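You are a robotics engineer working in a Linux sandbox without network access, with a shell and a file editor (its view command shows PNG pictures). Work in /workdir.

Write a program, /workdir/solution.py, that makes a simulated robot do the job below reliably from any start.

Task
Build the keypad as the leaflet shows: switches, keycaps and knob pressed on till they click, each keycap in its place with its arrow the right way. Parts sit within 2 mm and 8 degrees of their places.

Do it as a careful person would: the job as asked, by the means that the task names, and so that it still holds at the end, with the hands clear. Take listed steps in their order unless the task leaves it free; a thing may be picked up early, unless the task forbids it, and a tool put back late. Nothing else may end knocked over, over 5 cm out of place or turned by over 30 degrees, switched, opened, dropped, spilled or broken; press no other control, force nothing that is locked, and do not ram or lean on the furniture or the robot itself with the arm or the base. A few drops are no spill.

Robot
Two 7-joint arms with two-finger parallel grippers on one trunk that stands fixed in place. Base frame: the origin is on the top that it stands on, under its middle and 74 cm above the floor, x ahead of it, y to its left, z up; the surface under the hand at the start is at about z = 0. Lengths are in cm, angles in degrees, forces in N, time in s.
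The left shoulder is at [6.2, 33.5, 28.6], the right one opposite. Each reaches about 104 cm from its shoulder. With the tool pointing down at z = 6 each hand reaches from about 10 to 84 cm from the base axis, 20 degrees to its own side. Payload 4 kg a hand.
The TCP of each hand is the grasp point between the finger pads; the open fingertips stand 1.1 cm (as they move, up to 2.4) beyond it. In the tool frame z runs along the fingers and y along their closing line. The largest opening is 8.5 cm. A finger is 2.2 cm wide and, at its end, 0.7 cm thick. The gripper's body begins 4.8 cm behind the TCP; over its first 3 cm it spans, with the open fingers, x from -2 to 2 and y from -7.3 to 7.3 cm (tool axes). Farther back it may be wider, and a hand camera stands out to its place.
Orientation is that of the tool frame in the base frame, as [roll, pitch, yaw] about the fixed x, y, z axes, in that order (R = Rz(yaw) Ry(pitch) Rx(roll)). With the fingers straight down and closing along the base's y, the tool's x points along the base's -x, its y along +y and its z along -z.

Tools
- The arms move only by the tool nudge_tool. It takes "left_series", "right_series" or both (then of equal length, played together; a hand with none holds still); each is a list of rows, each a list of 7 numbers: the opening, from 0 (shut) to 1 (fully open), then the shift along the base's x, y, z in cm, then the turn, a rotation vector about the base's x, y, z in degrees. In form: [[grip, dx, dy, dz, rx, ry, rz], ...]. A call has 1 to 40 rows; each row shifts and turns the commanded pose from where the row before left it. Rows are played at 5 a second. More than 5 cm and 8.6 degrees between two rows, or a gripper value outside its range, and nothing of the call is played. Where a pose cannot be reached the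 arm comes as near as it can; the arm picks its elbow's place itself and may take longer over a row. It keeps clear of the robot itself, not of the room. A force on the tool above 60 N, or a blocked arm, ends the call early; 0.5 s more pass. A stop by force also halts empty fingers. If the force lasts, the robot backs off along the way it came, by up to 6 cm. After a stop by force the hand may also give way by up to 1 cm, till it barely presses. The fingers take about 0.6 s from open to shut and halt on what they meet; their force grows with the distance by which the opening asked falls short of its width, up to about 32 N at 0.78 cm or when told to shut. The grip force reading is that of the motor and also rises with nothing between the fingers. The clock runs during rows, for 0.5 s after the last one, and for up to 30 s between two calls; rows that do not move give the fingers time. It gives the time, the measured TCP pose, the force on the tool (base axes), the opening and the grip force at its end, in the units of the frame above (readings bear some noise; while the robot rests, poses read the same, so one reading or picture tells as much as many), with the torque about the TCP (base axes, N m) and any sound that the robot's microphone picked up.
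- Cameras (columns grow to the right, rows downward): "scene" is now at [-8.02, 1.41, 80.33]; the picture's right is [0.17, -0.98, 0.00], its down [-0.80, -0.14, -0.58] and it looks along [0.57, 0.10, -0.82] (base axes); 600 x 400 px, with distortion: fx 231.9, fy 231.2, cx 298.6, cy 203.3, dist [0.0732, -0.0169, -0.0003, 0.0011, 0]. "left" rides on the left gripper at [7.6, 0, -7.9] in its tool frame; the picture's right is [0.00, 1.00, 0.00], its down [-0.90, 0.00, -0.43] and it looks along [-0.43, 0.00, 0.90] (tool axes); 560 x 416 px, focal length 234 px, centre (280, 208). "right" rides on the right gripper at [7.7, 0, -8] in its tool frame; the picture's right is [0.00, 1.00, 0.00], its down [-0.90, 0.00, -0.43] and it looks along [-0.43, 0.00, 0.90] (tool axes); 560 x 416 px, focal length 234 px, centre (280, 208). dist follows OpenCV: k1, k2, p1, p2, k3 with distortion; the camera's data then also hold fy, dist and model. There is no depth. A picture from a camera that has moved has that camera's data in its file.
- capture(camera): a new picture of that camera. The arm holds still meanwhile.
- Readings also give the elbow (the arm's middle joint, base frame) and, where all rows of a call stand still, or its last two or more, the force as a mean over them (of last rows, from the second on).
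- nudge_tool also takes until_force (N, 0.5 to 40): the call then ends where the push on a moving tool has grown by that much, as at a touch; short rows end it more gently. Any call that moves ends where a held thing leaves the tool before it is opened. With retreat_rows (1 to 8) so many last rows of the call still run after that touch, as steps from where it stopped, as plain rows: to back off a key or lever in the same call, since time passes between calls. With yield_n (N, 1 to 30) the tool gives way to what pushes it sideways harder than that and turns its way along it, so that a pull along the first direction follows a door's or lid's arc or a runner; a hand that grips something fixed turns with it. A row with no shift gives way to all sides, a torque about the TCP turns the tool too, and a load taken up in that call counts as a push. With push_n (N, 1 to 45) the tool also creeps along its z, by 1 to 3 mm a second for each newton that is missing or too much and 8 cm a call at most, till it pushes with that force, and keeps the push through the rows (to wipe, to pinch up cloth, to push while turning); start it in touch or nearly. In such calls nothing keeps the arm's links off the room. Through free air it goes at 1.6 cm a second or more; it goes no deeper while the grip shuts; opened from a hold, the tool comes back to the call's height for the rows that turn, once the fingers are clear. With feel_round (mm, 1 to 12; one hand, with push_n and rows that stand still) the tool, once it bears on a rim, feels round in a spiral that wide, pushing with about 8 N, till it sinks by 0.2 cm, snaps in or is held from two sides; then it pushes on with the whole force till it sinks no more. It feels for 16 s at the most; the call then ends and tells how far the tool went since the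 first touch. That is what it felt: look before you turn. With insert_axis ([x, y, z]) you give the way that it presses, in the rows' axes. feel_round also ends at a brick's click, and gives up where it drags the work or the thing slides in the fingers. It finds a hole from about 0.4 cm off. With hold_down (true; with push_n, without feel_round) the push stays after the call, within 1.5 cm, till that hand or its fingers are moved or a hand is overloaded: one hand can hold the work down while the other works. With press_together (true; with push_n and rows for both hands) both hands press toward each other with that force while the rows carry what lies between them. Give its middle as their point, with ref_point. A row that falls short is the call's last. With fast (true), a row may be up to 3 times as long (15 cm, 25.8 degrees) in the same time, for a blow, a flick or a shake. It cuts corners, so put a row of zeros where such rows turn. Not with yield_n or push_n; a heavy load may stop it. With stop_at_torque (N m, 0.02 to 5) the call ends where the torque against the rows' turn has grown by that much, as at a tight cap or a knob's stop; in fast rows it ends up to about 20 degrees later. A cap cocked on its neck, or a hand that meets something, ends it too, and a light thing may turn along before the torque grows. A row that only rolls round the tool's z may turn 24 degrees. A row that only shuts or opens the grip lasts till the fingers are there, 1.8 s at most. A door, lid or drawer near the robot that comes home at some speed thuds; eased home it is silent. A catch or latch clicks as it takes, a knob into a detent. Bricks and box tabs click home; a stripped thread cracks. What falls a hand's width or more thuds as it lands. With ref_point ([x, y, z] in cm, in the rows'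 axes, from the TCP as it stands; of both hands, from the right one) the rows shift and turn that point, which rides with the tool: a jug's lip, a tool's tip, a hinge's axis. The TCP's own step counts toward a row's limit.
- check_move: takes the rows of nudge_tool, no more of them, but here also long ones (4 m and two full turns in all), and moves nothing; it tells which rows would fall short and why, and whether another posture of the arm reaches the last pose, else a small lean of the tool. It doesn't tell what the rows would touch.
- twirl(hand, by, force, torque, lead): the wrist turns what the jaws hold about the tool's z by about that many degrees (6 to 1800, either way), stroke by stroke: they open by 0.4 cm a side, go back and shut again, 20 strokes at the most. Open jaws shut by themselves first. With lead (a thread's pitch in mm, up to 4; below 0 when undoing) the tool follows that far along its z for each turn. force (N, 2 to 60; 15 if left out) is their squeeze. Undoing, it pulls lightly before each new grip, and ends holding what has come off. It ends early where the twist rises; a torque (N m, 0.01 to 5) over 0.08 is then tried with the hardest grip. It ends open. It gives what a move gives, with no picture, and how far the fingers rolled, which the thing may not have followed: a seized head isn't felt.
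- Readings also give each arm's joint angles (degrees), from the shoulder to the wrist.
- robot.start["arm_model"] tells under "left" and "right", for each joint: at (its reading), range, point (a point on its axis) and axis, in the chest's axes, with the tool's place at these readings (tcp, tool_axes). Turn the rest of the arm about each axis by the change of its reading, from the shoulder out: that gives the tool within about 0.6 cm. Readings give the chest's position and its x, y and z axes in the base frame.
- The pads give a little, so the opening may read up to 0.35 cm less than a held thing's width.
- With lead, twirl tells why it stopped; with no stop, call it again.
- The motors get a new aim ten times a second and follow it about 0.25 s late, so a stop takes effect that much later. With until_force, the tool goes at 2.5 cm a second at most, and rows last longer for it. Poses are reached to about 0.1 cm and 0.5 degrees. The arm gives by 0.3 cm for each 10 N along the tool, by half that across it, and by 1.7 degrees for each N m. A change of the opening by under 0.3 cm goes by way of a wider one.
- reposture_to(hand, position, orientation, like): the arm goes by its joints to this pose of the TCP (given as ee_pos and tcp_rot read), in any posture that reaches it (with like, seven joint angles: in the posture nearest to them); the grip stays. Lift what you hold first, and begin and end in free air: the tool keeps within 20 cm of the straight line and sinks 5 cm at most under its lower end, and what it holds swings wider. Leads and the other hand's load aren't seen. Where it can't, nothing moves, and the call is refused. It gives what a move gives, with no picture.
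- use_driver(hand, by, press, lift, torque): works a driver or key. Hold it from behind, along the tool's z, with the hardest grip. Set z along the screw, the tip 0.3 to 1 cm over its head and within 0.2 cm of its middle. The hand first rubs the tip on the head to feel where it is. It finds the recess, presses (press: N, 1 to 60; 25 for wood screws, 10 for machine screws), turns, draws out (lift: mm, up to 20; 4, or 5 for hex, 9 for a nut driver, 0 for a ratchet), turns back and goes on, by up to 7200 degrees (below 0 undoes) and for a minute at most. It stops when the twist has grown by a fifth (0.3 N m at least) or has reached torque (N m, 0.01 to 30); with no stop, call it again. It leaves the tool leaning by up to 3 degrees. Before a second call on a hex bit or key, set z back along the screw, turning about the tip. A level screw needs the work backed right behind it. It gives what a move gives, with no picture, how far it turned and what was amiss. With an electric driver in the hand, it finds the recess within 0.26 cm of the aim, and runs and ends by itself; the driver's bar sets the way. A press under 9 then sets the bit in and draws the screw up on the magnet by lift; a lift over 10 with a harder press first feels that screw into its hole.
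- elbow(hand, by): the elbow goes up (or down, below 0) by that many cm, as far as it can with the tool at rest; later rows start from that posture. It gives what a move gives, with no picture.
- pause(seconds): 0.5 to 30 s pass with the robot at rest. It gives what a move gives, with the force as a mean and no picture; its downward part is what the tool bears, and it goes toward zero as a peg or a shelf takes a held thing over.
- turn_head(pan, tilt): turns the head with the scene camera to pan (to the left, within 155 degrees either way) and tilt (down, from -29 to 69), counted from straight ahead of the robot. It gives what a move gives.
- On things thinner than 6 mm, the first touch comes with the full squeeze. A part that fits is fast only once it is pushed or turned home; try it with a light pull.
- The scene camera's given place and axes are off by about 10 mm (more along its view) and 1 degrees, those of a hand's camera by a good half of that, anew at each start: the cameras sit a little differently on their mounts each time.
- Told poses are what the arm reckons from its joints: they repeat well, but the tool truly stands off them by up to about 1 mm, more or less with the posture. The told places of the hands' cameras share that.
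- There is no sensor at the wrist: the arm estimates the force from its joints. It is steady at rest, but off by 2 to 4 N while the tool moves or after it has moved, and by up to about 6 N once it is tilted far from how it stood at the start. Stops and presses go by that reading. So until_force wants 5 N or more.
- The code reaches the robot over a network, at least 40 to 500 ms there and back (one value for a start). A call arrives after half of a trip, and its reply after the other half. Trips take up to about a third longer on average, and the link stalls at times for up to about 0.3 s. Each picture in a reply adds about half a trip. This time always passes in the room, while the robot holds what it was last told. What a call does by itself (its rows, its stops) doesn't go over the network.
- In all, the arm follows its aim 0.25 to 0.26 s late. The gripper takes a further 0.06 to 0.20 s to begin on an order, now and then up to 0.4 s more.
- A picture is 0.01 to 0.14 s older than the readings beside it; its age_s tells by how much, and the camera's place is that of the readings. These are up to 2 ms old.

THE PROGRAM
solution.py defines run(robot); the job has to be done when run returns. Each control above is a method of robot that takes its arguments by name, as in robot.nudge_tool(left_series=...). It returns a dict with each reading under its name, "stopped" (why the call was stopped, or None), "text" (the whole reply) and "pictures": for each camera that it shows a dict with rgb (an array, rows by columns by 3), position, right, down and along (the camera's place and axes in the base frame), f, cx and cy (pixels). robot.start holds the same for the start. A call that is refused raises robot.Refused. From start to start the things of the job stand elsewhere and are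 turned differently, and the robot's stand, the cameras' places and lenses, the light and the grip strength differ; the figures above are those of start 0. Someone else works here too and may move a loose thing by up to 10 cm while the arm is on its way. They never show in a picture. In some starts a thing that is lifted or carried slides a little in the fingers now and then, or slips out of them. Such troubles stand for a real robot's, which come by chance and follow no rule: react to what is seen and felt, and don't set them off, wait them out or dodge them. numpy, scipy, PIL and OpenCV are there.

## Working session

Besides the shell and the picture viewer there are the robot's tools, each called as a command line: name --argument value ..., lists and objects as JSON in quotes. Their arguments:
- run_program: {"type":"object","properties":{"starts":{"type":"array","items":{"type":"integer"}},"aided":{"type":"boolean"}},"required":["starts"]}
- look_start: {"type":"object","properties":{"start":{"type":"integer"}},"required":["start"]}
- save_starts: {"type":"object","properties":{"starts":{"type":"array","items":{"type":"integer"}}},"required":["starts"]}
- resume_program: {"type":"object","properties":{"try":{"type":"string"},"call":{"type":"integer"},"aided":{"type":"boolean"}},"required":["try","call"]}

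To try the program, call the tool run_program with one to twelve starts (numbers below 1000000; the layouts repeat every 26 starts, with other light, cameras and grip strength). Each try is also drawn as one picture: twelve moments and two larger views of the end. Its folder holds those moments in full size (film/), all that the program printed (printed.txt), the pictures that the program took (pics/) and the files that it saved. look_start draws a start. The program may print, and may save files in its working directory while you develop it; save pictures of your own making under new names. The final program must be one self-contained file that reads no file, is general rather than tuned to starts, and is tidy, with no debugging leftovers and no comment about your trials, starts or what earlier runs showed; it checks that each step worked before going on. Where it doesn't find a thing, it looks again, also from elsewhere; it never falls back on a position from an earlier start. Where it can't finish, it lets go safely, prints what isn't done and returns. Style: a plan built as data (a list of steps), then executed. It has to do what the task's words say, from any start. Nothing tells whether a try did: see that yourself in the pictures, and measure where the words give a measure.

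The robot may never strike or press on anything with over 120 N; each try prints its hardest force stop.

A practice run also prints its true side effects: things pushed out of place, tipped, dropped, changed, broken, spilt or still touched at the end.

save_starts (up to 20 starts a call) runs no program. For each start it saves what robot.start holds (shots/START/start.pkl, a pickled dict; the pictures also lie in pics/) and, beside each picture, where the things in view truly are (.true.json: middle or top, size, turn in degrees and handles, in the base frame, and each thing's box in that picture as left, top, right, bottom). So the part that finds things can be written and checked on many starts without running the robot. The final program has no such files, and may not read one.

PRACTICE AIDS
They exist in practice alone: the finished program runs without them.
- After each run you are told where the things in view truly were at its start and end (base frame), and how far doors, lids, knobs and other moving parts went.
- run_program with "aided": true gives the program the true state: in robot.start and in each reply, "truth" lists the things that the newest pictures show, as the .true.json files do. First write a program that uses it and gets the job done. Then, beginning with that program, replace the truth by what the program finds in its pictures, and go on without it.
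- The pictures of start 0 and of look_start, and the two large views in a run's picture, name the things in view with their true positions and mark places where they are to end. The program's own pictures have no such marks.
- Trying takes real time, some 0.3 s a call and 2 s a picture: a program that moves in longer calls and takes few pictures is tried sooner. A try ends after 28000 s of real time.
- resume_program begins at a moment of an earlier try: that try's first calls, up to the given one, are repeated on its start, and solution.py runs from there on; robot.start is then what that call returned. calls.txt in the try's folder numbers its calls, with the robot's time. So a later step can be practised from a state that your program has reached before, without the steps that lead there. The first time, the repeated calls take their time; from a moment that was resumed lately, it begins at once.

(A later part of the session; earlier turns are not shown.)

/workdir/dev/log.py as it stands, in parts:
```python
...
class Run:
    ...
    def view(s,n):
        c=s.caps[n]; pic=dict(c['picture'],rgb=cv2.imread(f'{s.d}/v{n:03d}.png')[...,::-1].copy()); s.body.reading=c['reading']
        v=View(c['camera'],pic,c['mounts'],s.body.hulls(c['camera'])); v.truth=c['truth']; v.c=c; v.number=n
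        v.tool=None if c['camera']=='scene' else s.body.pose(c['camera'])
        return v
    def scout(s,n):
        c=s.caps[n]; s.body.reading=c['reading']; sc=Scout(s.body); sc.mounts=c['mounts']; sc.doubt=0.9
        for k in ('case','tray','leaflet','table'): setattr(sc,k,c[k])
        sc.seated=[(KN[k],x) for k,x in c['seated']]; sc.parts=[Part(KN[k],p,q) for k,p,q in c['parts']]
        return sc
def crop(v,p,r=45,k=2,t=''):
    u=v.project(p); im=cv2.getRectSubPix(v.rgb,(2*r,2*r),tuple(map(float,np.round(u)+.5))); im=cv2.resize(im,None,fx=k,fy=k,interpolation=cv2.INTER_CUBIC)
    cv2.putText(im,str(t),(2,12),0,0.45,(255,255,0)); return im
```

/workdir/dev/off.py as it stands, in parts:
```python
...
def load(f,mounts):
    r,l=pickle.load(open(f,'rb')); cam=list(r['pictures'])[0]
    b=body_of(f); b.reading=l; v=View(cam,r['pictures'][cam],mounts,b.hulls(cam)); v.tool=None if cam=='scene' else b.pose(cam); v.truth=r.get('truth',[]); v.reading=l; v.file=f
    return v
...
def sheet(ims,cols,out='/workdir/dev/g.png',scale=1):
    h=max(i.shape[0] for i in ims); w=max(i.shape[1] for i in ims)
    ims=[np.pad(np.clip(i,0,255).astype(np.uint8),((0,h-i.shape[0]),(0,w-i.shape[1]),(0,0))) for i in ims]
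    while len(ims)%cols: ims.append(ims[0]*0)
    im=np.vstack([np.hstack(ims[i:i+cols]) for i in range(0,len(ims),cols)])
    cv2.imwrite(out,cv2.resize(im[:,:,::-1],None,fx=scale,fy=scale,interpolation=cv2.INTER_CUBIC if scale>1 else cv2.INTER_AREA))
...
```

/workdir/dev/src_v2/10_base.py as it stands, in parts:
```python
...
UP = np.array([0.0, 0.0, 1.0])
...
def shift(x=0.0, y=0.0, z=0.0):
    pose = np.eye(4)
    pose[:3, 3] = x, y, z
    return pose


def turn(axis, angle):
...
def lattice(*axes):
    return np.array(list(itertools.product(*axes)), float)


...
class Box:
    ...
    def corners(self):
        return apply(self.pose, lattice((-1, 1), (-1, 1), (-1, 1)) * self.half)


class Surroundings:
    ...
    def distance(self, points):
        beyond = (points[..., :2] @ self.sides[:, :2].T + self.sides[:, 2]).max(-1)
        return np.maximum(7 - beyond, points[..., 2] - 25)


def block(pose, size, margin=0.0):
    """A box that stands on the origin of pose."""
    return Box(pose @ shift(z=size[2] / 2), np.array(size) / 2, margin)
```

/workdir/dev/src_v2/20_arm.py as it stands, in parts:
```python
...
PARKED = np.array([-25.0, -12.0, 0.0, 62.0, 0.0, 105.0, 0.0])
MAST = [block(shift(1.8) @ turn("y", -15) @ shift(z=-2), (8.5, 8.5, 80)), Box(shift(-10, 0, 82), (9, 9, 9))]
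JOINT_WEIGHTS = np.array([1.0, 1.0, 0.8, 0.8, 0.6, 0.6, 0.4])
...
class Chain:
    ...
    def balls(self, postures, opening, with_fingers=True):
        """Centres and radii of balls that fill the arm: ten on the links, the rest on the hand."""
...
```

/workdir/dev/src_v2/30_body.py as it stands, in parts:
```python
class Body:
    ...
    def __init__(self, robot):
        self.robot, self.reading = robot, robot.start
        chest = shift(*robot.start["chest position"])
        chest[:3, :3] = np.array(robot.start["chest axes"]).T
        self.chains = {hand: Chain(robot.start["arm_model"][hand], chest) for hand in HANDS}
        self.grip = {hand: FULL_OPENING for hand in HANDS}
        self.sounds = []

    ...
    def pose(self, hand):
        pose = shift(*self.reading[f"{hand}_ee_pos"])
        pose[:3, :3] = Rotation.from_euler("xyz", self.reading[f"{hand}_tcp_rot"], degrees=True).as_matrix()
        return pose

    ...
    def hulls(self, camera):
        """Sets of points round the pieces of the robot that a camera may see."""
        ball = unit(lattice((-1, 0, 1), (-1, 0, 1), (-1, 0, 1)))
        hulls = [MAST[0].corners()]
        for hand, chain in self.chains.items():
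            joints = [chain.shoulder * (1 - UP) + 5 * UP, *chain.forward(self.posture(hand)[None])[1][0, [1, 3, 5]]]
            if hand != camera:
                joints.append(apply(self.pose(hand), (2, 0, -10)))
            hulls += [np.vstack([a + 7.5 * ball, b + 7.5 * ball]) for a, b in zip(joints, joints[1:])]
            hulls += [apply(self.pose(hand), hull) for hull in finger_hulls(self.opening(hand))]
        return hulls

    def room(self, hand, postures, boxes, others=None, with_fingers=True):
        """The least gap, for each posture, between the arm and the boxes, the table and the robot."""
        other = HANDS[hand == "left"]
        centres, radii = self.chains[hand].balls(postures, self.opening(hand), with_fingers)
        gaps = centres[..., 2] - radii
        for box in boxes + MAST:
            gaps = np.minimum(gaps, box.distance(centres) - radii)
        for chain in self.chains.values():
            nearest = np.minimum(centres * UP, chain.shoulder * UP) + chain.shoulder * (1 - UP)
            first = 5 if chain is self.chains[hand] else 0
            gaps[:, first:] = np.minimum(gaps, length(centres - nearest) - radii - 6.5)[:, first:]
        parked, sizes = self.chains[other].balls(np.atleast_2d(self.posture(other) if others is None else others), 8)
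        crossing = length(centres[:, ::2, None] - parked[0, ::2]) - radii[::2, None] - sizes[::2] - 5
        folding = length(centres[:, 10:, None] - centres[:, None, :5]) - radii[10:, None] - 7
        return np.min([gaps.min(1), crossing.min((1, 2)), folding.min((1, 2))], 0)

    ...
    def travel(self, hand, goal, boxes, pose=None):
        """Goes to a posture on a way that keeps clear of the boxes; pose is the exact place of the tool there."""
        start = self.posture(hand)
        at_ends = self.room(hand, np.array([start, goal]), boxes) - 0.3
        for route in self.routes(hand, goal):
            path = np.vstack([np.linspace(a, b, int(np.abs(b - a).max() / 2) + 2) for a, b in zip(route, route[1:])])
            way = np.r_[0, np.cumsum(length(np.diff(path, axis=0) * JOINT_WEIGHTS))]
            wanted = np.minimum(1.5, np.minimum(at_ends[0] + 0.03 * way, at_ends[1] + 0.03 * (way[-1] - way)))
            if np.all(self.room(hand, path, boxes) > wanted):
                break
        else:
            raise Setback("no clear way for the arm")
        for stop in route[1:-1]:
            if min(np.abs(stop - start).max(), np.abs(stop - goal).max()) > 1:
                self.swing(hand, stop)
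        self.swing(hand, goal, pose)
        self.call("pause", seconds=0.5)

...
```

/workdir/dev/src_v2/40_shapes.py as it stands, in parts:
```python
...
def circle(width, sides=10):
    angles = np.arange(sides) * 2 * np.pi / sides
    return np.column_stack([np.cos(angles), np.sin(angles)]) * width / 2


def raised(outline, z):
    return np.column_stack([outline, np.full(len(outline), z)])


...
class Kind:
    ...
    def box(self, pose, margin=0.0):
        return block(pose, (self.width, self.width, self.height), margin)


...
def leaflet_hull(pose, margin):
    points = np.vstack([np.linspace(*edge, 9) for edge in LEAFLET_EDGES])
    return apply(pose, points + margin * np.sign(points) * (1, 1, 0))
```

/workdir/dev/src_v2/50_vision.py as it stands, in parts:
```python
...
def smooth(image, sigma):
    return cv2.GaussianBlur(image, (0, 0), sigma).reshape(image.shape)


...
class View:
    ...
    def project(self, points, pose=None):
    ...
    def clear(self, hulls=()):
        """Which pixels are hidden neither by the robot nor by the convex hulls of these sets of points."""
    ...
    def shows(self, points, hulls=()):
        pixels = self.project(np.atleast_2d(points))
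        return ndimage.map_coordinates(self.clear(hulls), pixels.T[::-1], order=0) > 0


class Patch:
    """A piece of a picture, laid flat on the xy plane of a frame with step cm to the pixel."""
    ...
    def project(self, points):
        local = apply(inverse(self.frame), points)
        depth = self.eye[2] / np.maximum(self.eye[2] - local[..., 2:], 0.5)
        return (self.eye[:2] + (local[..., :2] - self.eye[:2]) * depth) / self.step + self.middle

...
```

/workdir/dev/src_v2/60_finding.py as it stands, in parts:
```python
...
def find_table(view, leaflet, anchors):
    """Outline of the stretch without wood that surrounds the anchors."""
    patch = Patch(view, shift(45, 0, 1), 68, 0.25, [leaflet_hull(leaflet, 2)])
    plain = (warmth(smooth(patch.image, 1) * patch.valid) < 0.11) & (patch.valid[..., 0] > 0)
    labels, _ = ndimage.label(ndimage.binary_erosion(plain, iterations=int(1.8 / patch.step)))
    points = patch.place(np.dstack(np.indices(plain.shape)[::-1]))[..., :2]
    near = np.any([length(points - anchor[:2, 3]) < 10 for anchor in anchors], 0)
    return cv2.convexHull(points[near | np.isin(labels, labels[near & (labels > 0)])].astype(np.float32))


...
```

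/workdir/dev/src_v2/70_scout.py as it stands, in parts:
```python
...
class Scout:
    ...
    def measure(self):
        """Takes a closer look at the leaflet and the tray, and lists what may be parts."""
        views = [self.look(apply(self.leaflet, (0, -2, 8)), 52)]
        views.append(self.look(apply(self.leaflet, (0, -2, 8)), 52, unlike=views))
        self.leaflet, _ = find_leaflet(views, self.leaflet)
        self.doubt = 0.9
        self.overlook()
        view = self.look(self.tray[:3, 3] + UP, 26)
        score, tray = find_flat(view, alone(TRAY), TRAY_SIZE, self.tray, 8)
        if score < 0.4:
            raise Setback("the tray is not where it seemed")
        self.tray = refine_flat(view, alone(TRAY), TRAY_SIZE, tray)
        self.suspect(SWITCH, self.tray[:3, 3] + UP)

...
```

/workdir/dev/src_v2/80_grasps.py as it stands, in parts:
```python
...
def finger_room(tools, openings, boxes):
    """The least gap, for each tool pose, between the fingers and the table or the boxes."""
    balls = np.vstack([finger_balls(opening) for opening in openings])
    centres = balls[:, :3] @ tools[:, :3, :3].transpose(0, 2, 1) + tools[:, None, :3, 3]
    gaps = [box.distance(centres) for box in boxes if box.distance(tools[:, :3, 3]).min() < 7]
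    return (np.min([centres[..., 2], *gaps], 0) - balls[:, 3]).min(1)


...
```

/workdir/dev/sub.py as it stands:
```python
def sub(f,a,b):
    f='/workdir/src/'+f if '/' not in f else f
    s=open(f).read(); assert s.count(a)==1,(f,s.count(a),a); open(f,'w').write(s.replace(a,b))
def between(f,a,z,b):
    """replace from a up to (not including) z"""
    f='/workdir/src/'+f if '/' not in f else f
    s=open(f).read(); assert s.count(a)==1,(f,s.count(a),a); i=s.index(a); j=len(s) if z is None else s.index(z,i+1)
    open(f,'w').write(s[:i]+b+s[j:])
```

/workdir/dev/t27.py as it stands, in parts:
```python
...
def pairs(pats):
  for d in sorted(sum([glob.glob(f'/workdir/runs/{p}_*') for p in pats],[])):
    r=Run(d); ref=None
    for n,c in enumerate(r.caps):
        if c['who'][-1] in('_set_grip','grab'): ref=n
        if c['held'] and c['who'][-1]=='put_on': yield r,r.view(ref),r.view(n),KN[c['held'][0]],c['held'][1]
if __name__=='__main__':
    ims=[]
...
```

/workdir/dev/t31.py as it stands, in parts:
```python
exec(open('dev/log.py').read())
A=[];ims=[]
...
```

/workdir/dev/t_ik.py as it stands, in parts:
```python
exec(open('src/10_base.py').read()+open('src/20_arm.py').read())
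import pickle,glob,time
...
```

```bash
cd /workdir && cat > dev/t33.py <<'EOF'
exec(open('dev/log.py').read())
ims=[]
for s in (4,56,0,52,10,62,12,64,15,67,16,68):
    im=cv2.imread(f'shots/{s}/pics/000_scene.png')[...,::-1].copy(); cv2.putText(im,str(s),(5,30),0,1,(255,255,0),2); ims.append(im)
sheet(ims,4,scale=0.6)
r=Run('017_start62')
sheet([crop(r.view(n),np.array([6.5,3.6,0.6]),110,1.4,n) for n in (57,58,60,61,70,71,73,74)],4,'/workdir/dev/h.png')
EOF
python dev/t33.py
```

```text
(no output)
```

View /workdir/dev/g.png

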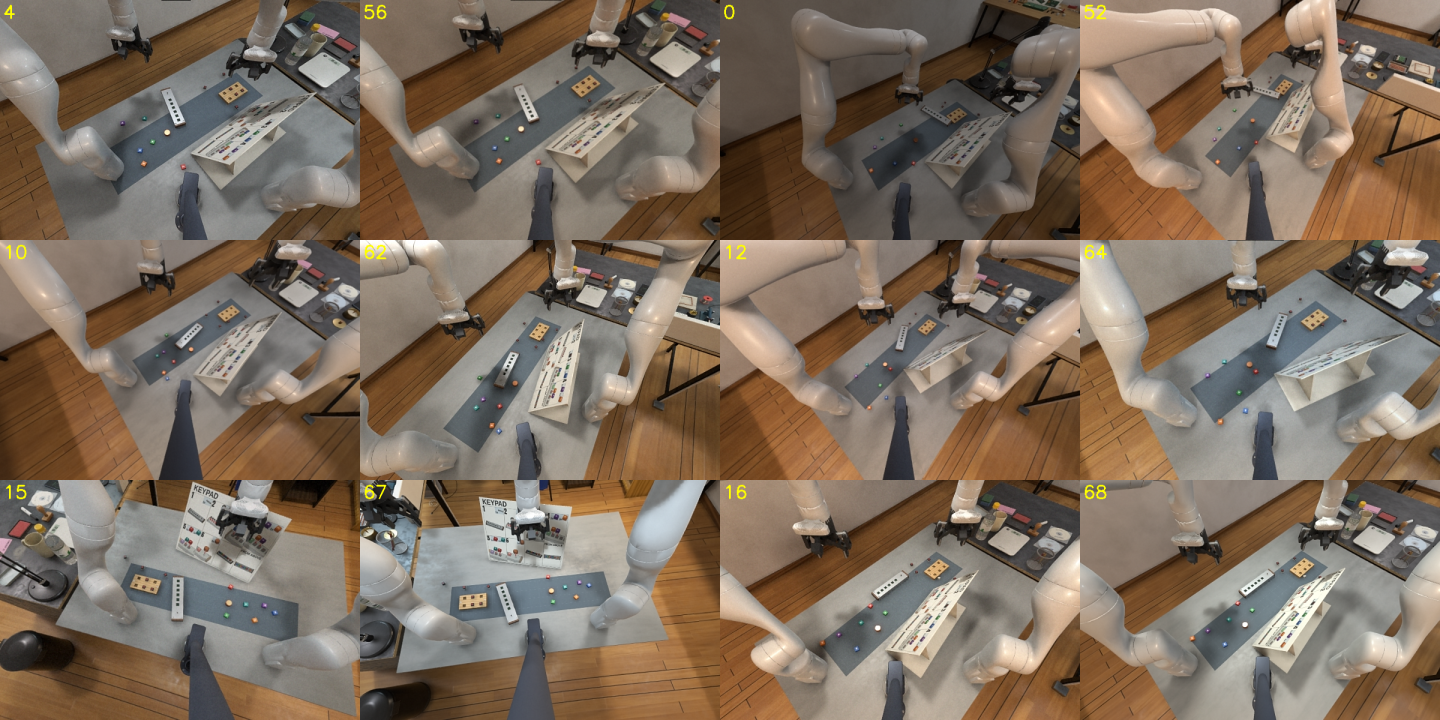

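View /workdir/dev/h.png

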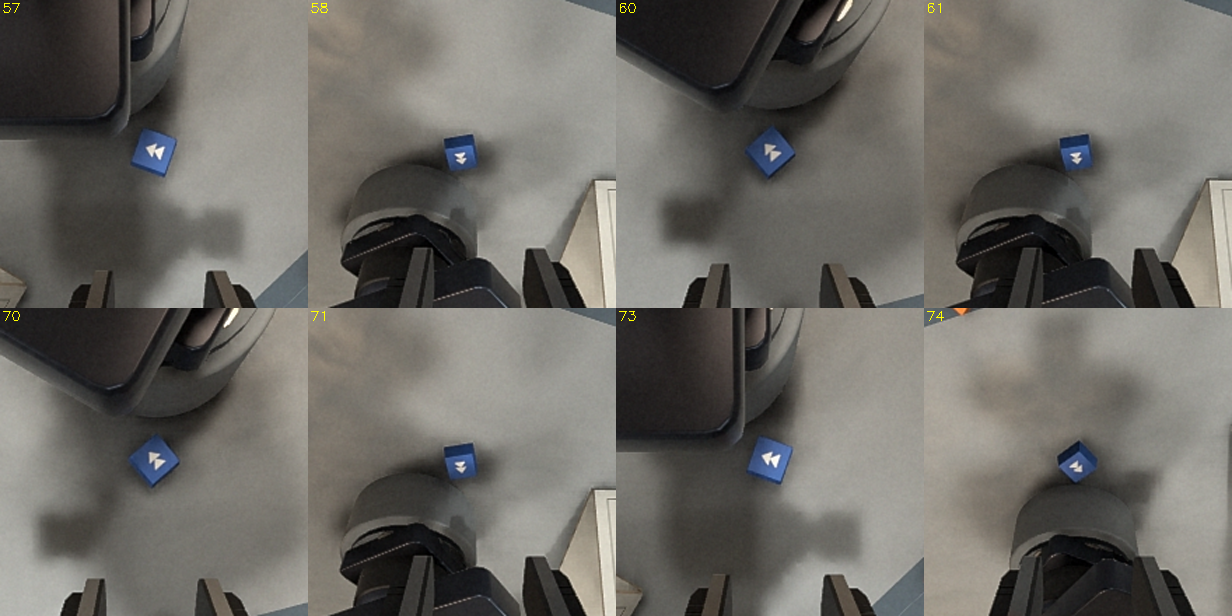

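```bash
cd /workdir && cat > dev/t34.py <<'EOF'
exec(open('dev/log.py').read())
def scenes(pats=('016','017'),who=('overlook',),first=True):
    for d in sorted(sum([glob.glob(f'/workdir/runs/{p}_*') for p in pats],[])):
        r=Run(d)
        for n,c in enumerate(r.caps):
            if c['who'][-1] in who and c['camera']=='scene':
                yield r,n,r.view(n),r.scout(n+1)
                if first: break
if __name__=='__main__':
    ims=[]
    for r,n,v,s in scenes():
        v.mounts=s.mounts
        p=Patch(v,shift(45,0,1),68,0.5); im=np.clip(p.image*(0.6+0.4*p.valid)*1.2,0,255).astype(np.uint8)
        cv2.polylines(im,[np.int32(p.project(raised(s.table[:,0],1)))],True,(255,0,0)); im=im[::-1].copy(); cv2.putText(im,str(r.start),(5,20),0,0.6,(255,255,0),2); ims.append(im)
    sheet(ims,5)
    P={}
    for s in range(26):
        T=[]
        for cam in('scene','left','right'): T+=json.load(open(f'shots/{s}/pics/000_{cam}.true.json'))['things']
        for x in T:
            if not any(k in x['name'] for k in('key','knob','leaflet')): P.setdefault(x['name'],[]).append((s,x.get('centre'),x.get('size')))
    for k,v in P.items(): print(k,len(v),v[:2])
EOF
python dev/t34.py
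```

```text
water bottle 3 [(0, [88.7, -61.2, 11.7], [6.4, 6.4, 21.3]), (0, [88.7, -61.2, 11.7], [6.4, 6.4, 21.3])]
lid 3 [(15, [25.5, 71.0, 22.0], [3.2, 3.2, 1.3]), (15, [25.5, 71.0, 22.0], [3.2, 3.2, 1.3])]
```

View /workdir/dev/g.png

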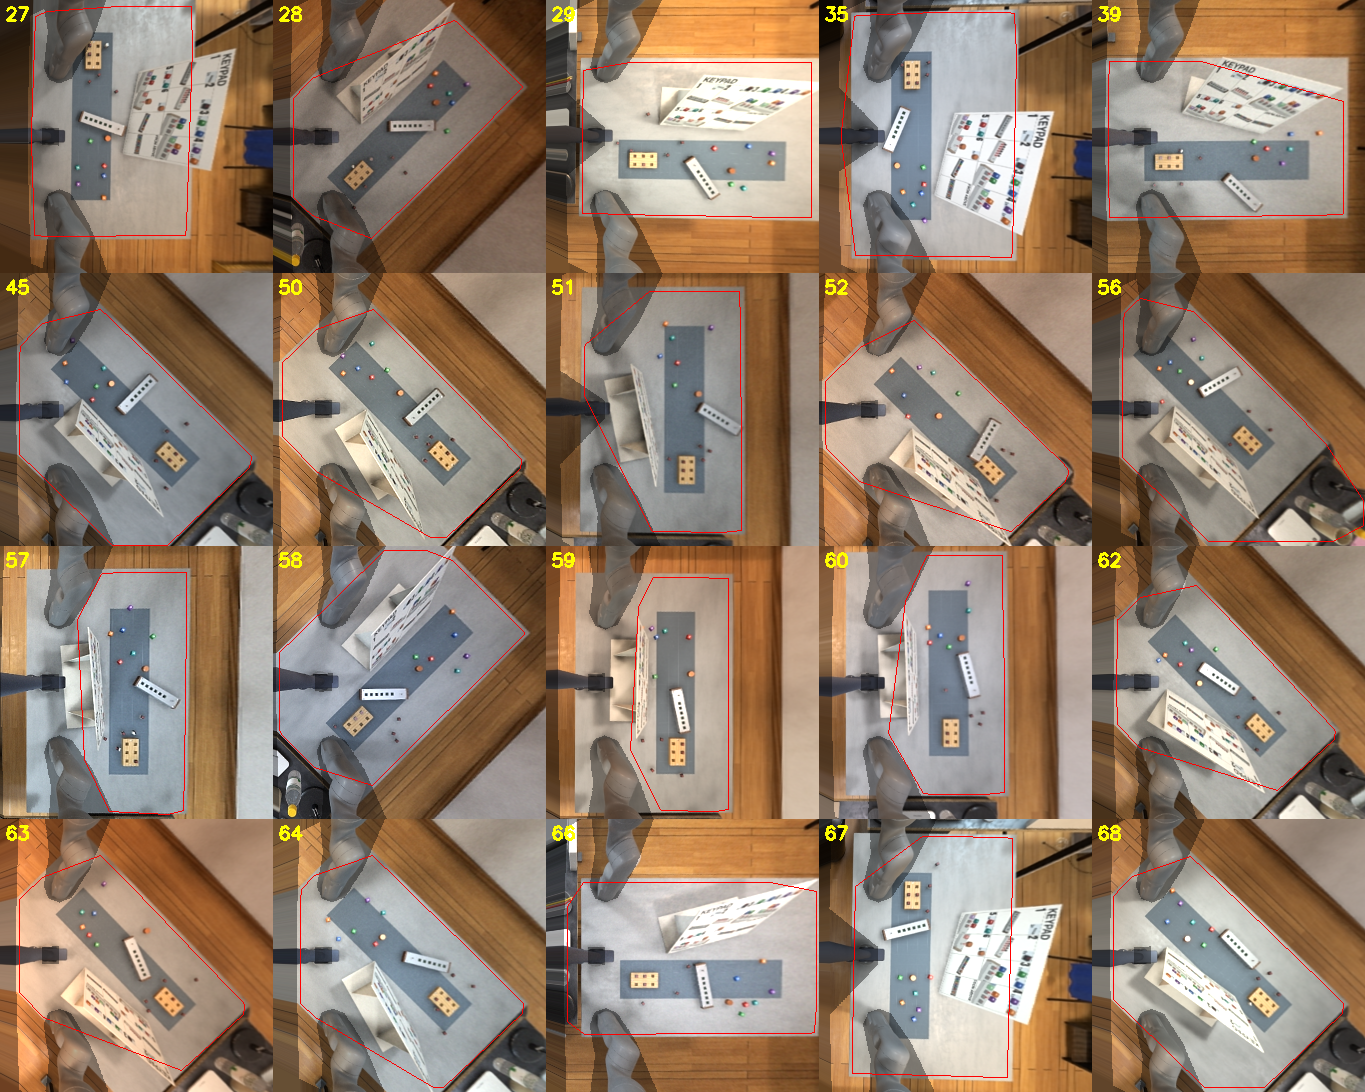

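```bash
cd /workdir && cat > dev/t35.py <<'EOF'
exec(open('dev/t34.py').read().split('if __name__')[0])
ims=[]
for r,n,v,s in scenes():
    if r.start not in (27,28,29,45,50,51,56,59,60,63,67,68): continue
    v.mounts=s.mounts
    p=Patch(v,shift(45,0,1),68,0.25,[leaflet_hull(s.leaflet,2)])
    level=cv2.medianBlur(np.clip(p.image.mean(2),0,255).astype(np.uint8),9).astype(np.float32)
    ratio=level/(ndimage.maximum_filter(level*p.valid[...,0],25)+1)
    im=np.clip(p.image*(0.5+0.5*p.valid),0,255).astype(np.uint8)
    im[ratio<0.66]=(0,160,255); im[ratio<0.6]=(255,255,0); im[ratio<0.54]=(255,0,0)
    im=im[::-1].copy(); cv2.putText(im,str(r.start),(5,30),0,1,(255,255,0),2); ims.append(im)
sheet(ims,4,scale=0.62)
r=Run('017_start62'); ims=[]
for n in (56,57,58,74,54,55):
    v=r.view(n); im=v.rgb.astype(np.uint8).copy(); c=MAST[0].corners()
    for i in range(8):
        for j in range(i):
            if bin(i^j).count('1')==1:
                q=np.linspace(c[i],c[j],60); q=q[(q-v.pose[:3,3])@v.pose[:3,2]>2]
                if len(q): cv2.polylines(im,[np.int32(v.project(q))],False,(255,0,0))
    for R in(3,4,5): cv2.polylines(im,[np.int32(v.project(raised(circle(2*R,40),0)))],True,(0,255,0))
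    ims.append(im*(0.7+0.3*v.clear()[...,None])*1.2); print(n,v.pose[:3,3])
sheet(ims,3,'/workdir/dev/h.png',0.85)
EOF
python dev/t35.py
```

```text
56 [17.167  7.054 33.901]
57 [ 9.147  3.135 18.375]
58 [13.263 14.86  19.165]
74 [17.805 10.543 19.123]
54 [12.718 13.699 17.462]
55 [17.599  6.817 14.126]
```

View /workdir/dev/g.png

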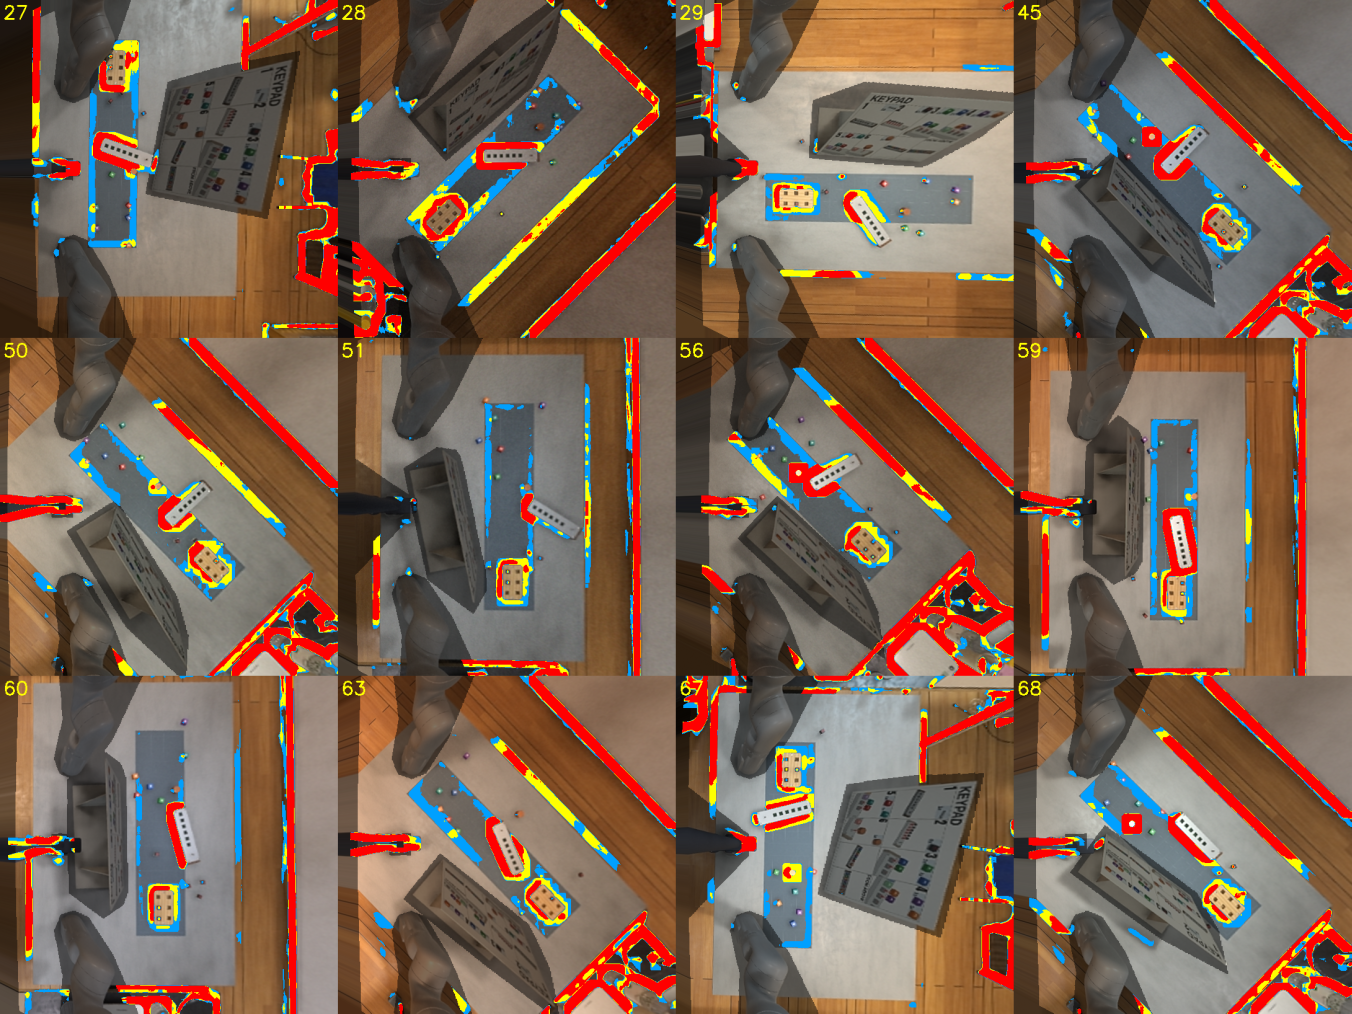

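View /workdir/dev/h.png

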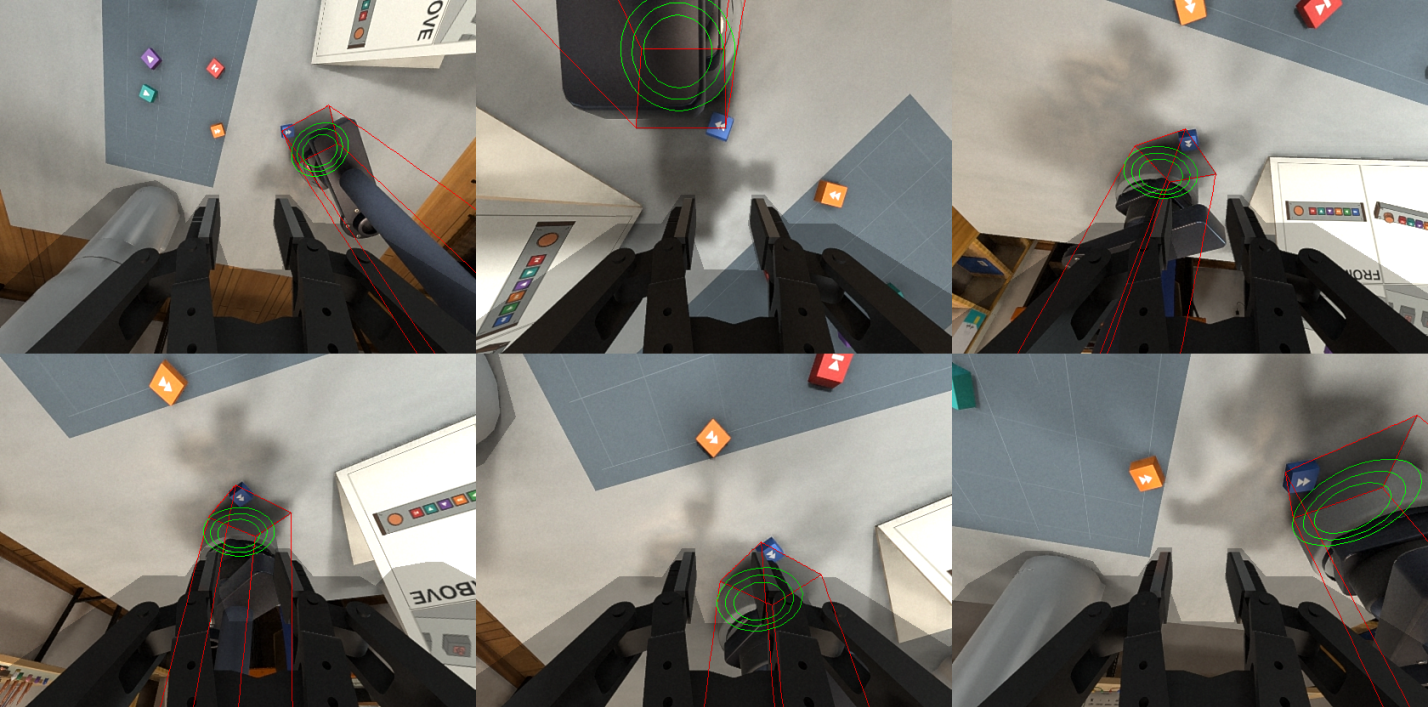

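```bash
cd /workdir && cat > dev/t36.py <<'EOF'
exec(open('dev/log.py').read())
ax=(np.arange(-24,14,0.5),np.arange(-12,12.1,0.5),np.arange(0,50,0.5)); G=lattice(*ax)
seen=np.zeros(len(G)); bright=np.zeros(len(G))
for name in ('017_start62','017_start64','017_start67','017_start58','016_start35','016_start27','017_start52','017_start66'):
    r=Run(name)
    for n,c in enumerate(r.caps[:110]):
        if c['camera']=='scene' or n<15 or c['picture']['position'][0]>45: continue
        v=r.view(n); v.hulls=v.hulls[1:]
        if not v.shows(np.array([[0,0,5],[0,0,15]])).any(): continue
        m=v.clear([leaflet_hull(c['leaflet'],2)]); px=v.project(G).T[::-1]
        ok=ndimage.map_coordinates(m,px,order=0)>0
        b=ndimage.map_coordinates(v.rgb[...,0],px,order=0)>0.55*np.median(v.rgb[:200,:,0])
        seen+=ok; bright+=ok&b
F=np.where(seen>8,bright/np.maximum(seen,1),1).reshape([len(a) for a in ax])
def show(A,xs,ys):
    im=cv2.resize(np.uint8(np.clip(A*500,0,255)).T[::-1].copy(),None,fx=7,fy=7,interpolation=0); im=np.dstack([im]*3)
    for x in range(-20,15,5):
        u=int((x-xs[0])*14+3); cv2.line(im,(u,0),(u,999),(0,160,0)); cv2.putText(im,str(x),(u+2,12),0,0.45,(255,0,0))
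    for y in range(0,50,5):
        u=int((ys[-1]-y)*14+3); cv2.line(im,(0,u),(999,u),(0,160,0)); cv2.putText(im,str(y),(2,u-2),0,0.45,(255,0,0))
    return im
sheet([show(F[:,22:27].mean(1),ax[0],ax[2]),show(F[40:].min(0),ax[1],ax[2])],2)
EOF
time python dev/t36.py
```

```text
real	0m4.855s
user	0m7.676s
sys	0m0.258s
```

View /workdir/dev/g.png

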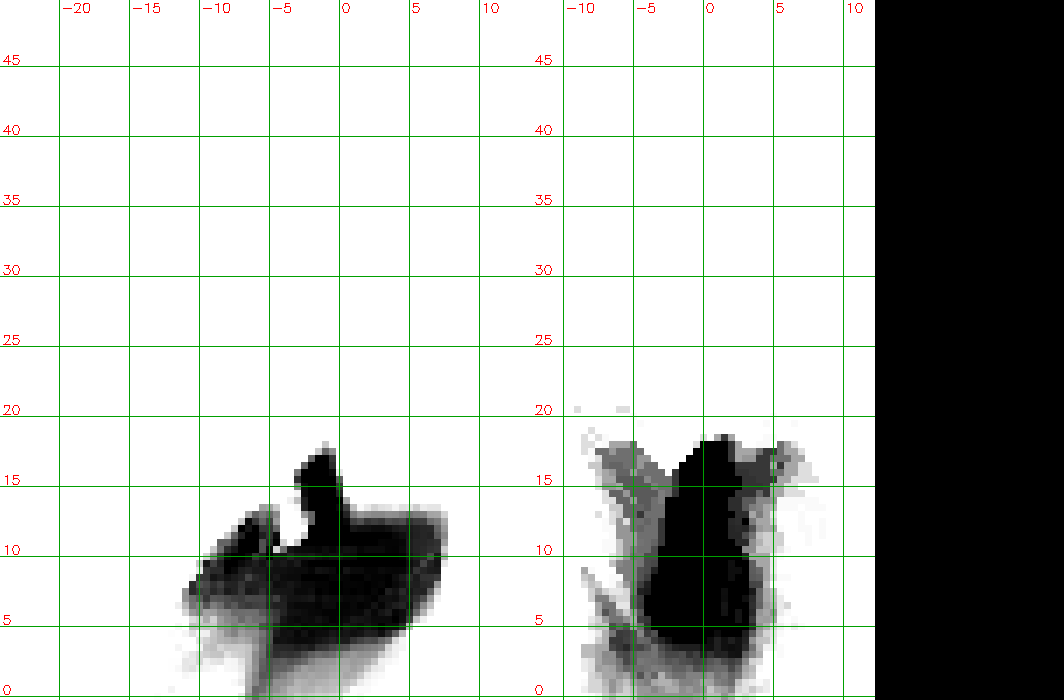

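```bash
cd /workdir && cat > /tmp/e.py <<'EOF'
exec(open('/workdir/dev/sub.py').read())
between('20_arm.py','MAST = [','JOINT_WEIGHTS','''MAST = [*(block(turn("z", angle), (10, 4.2, 5)) for angle in range(0, 180, 45)), block(shift(3, 0, 5.5), (9.6, 6.2, 7.7)),
        block(shift(0.2, 0, 5) @ turn("y", -15), (8.5, 8.5, 73))]
HEAD = Box(shift(-10, 0, 82), (9, 9, 9))
''')
sub('30_body.py','hulls = [MAST[0].corners()]','hulls = [box.corners() for box in MAST]')
sub('30_body.py','for box in boxes + MAST:','for box in [*boxes, *MAST, HEAD]:')
sub('30_body.py','''            joints = [chain.shoulder * (1 - UP) + 5 * UP, *chain''','''            joints = [chain.shoulder * (1 - UP) + UP, *chain''')
sub('30_body.py','''            hulls += [np.vstack([a + 7.5 * ball, b + 7.5 * ball]) for a, b in zip(joints, joints[1:])]
''','''            balls = [joint + radius * ball for joint, radius in zip(joints, (5.3, 7.5, 7.5, 7.5, 7.5))]
            hulls += [np.vstack(ends) for ends in zip(balls, balls[1:])]
''')
sub('80_grasps.py','for box in boxes if box.distance','for box in boxes + MAST if box.distance')
sub('80_grasps.py','between the fingers and the table or the boxes','between the fingers and the table, the mast or the boxes')
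between('60_finding.py','''    """Outline of the stretch without wood''','''    labels, _ = ndimage.label''','''    """Outline of the stretch round the anchors that ends at wood or at something much darker."""
    patch = Patch(view, shift(45, 0, 1), 68, 0.25, [leaflet_hull(leaflet, 2)])
    level = ndimage.grey_opening(ndimage.median_filter(patch.image.mean(2), 9), 11) * patch.valid[..., 0]
    plain = (warmth(smooth(patch.image, 1) * patch.valid) < 0.11) & (level > 0.58 * ndimage.maximum_filter(level, 25))
''')
sub('10_base.py','points[..., 2] - 25','points[..., 2] - 40')
EOF
python /tmp/e.py; cat > dev/t37.py <<'EOF'
exec(open('dev/t34.py').read().split('if __name__')[0])
ims=[]; W=warmth
for r,n,v,s in scenes():
    v.mounts=s.mounts
    p=Patch(v,shift(45,0,1),68,0.5); im=np.clip(p.image*(0.6+0.4*p.valid)*1.2,0,255).astype(np.uint8)
    for off,col in((0.035,(0,0,255)),(0,(255,0,0))):
        warmth=lambda i:W(i)-off
        t=find_table(v,s.leaflet,(s.case,s.tray))
        cv2.polylines(im,[np.int32(p.project(raised(t[:,0],1)))],True,col)
    im=im[::-1].copy(); cv2.putText(im,str(r.start),(5,20),0,0.6,(255,255,0),2); ims.append(im)
sheet(ims,5)
EOF
python dev/t37.py; for s in 57 68; do grep -E "picked|inspect|let go|!|MOUNT" runs/017_start$s/log.txt | awk '/MOUNT/{n=0;buf=""} {buf=buf"\n"substr($0,1,165)} /will not stand/{print buf}'; done
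```

```text
[264 c108] MOUNT switch -6.15 cpu 47
[283 c115]  inspect v27 [ 36.22 -33.54   0.77] ['switch [ 36.25 -33.56   0.77] y-15 t93 s0.95 true-est [0.05 0.06 0.03] yaw 165.0 tilt 92']
[312 c127]   picked right work 21 tilt 0 93 op 1.79 [-0.04  0.    1.81]
[325 c136]   let go [ -9.46 -10.41   0.81] y19.5 t93.1 F[-2.7, -0.2, 5.1]
[341 c145]  inspect v31 [40.11 -8.96  0.75] ['switch [40.08 -8.96  0.77] y-14 t93 s0.96 true-est [0.02 0.06 0.03] yaw 166.0 tilt 92']
[360 c157]   picked right work 21 tilt 0 93 op 2.03 [0.09 0.   1.85]
[371 c166]   let go [ -9.54 -10.51   0.8 ] y18.8 t93.0 F[-1.4, -0.2, 3.7]
[387 c175]  inspect v35 [39.99 -9.02  0.74] ['switch [39.97 -8.98  0.77] y-14 t93 s0.96 true-est [0.03 0.08 0.03] yaw 165.0 tilt 92']
[407 c187]   picked right work 21 tilt 0 93 op 2.03 [0.02 0.   1.76]
[417 c195]   let go [ -9.49 -10.48   0.82] y16.5 t93.4 F[-3.5, -0.4, 6.7]
[432 c204]  inspect v39 [40.05 -9.    0.76] ['switch [39.99 -8.96  0.77] y-15 t93 s0.95 true-est [0.11 0.06 0.03] yaw 165.0 tilt 92']
[450 c216]   picked right work 21 tilt 0 93 op 1.57 [0.02 0.   1.77]
[460 c223]   let go [ -9.52 -10.54   0.83] y17.1 t93.3 F[-3.0, -0.4, 5.3]
[476 c232]  inspect v43 [39.99 -9.04  0.77] ['switch [40.   -9.03  0.77] y-16 t93 s0.95 true-est [0.   0.03 0.03] yaw 164.0 tilt 92']
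[496 c244]   picked right work 21 tilt 0 93 op 2.03 [-0.    0.    1.75]
[506 c252]   let go [ -9.55 -10.49   0.82] y14.6 t93.0 F[-2.2, -0.4, 4.2]
[510 c255]   ! mount the switch will not stand

[705 c370] MOUNT switch 3.8499999999999996 cpu 93
[724 c381]  inspect v70 [ 73.76 -55.96   1.  ] []
[740 c387]  inspect v72 [ 83.51 -46.21   1.  ] []
[757 c394]  inspect v74 [ 55.51 -23.96   1.  ] ['switch [ 55.5  -23.79   0.77] y-174 t93 s0.79 true-est [-0.   -0.01  0.03] yaw 96.0 tilt 92']
[788 c406]   picked right work 21 tilt 0 93 op 1.8 [0.61 0.   1.84]
[798 c415]   let go [ -0.95 -10.21   0.81] y-128.5 t92.9 F[-1.6, 0.0, 5.4]
[810 c424]  inspect v78 [42.99 -3.02  0.75] ['switch [42.99 -2.97  0.77] y-174 t93 s0.95 true-est [ 0.01 -0.03  0.03] yaw 97.0 tilt 92']
[827 c436]   picked right work 21 tilt 0 93 op 2.01 [0.   0.   1.83]
[836 c444]   let go [ -0.91 -10.16   0.82] y-127.4 t92.9 F[-1.2, -0.6, 4.0]
[853 c453]  inspect v82 [43.05 -3.02  0.77] ['switch [43.01 -3.02  0.77] y-173 t93 s0.85 true-est [-0.01  0.02  0.03] yaw 97.0 tilt 92']
[872 c465]   picked right work 21 tilt 0 93 op 1.95 [-0.01  0.    1.8 ]
[881 c473]   let go [ -0.89 -10.16   0.8 ] y-125.3 t93.0 F[-2.1, -1.1, 5.1]
[894 c482]  inspect v86 [43.07 -3.03  0.74] ['switch [43.09 -3.07  0.77] y-173 t93 s0.83 true-est [ 0.01 -0.03  0.03] yaw 96.0 tilt 92']
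[913 c494]   picked right work 21 tilt 0 93 op 1.64 [-0.02  0.    1.81]
[922 c502]   let go [ -0.93 -10.14   0.8 ] y-127.8 t93.2 F[-1.2, -0.5, 3.8]
[933 c511]  inspect v90 [43.05 -2.99  0.74] ['switch [43.05 -2.94  0.77] y-172 t93 s0.95 true-est [ 0.05 -0.06  0.03] yaw 97.0 tilt 92']
[950 c523]   picked right work 21 tilt 0 93 op 1.83 [-0.04  0.    1.8 ]
[959 c531]   let go [ -0.99 -10.19   0.82] y-124.9 t93.1 F[-0.9, -0.3, 3.4]
[962 c534]   ! mount the switch will not stand
```

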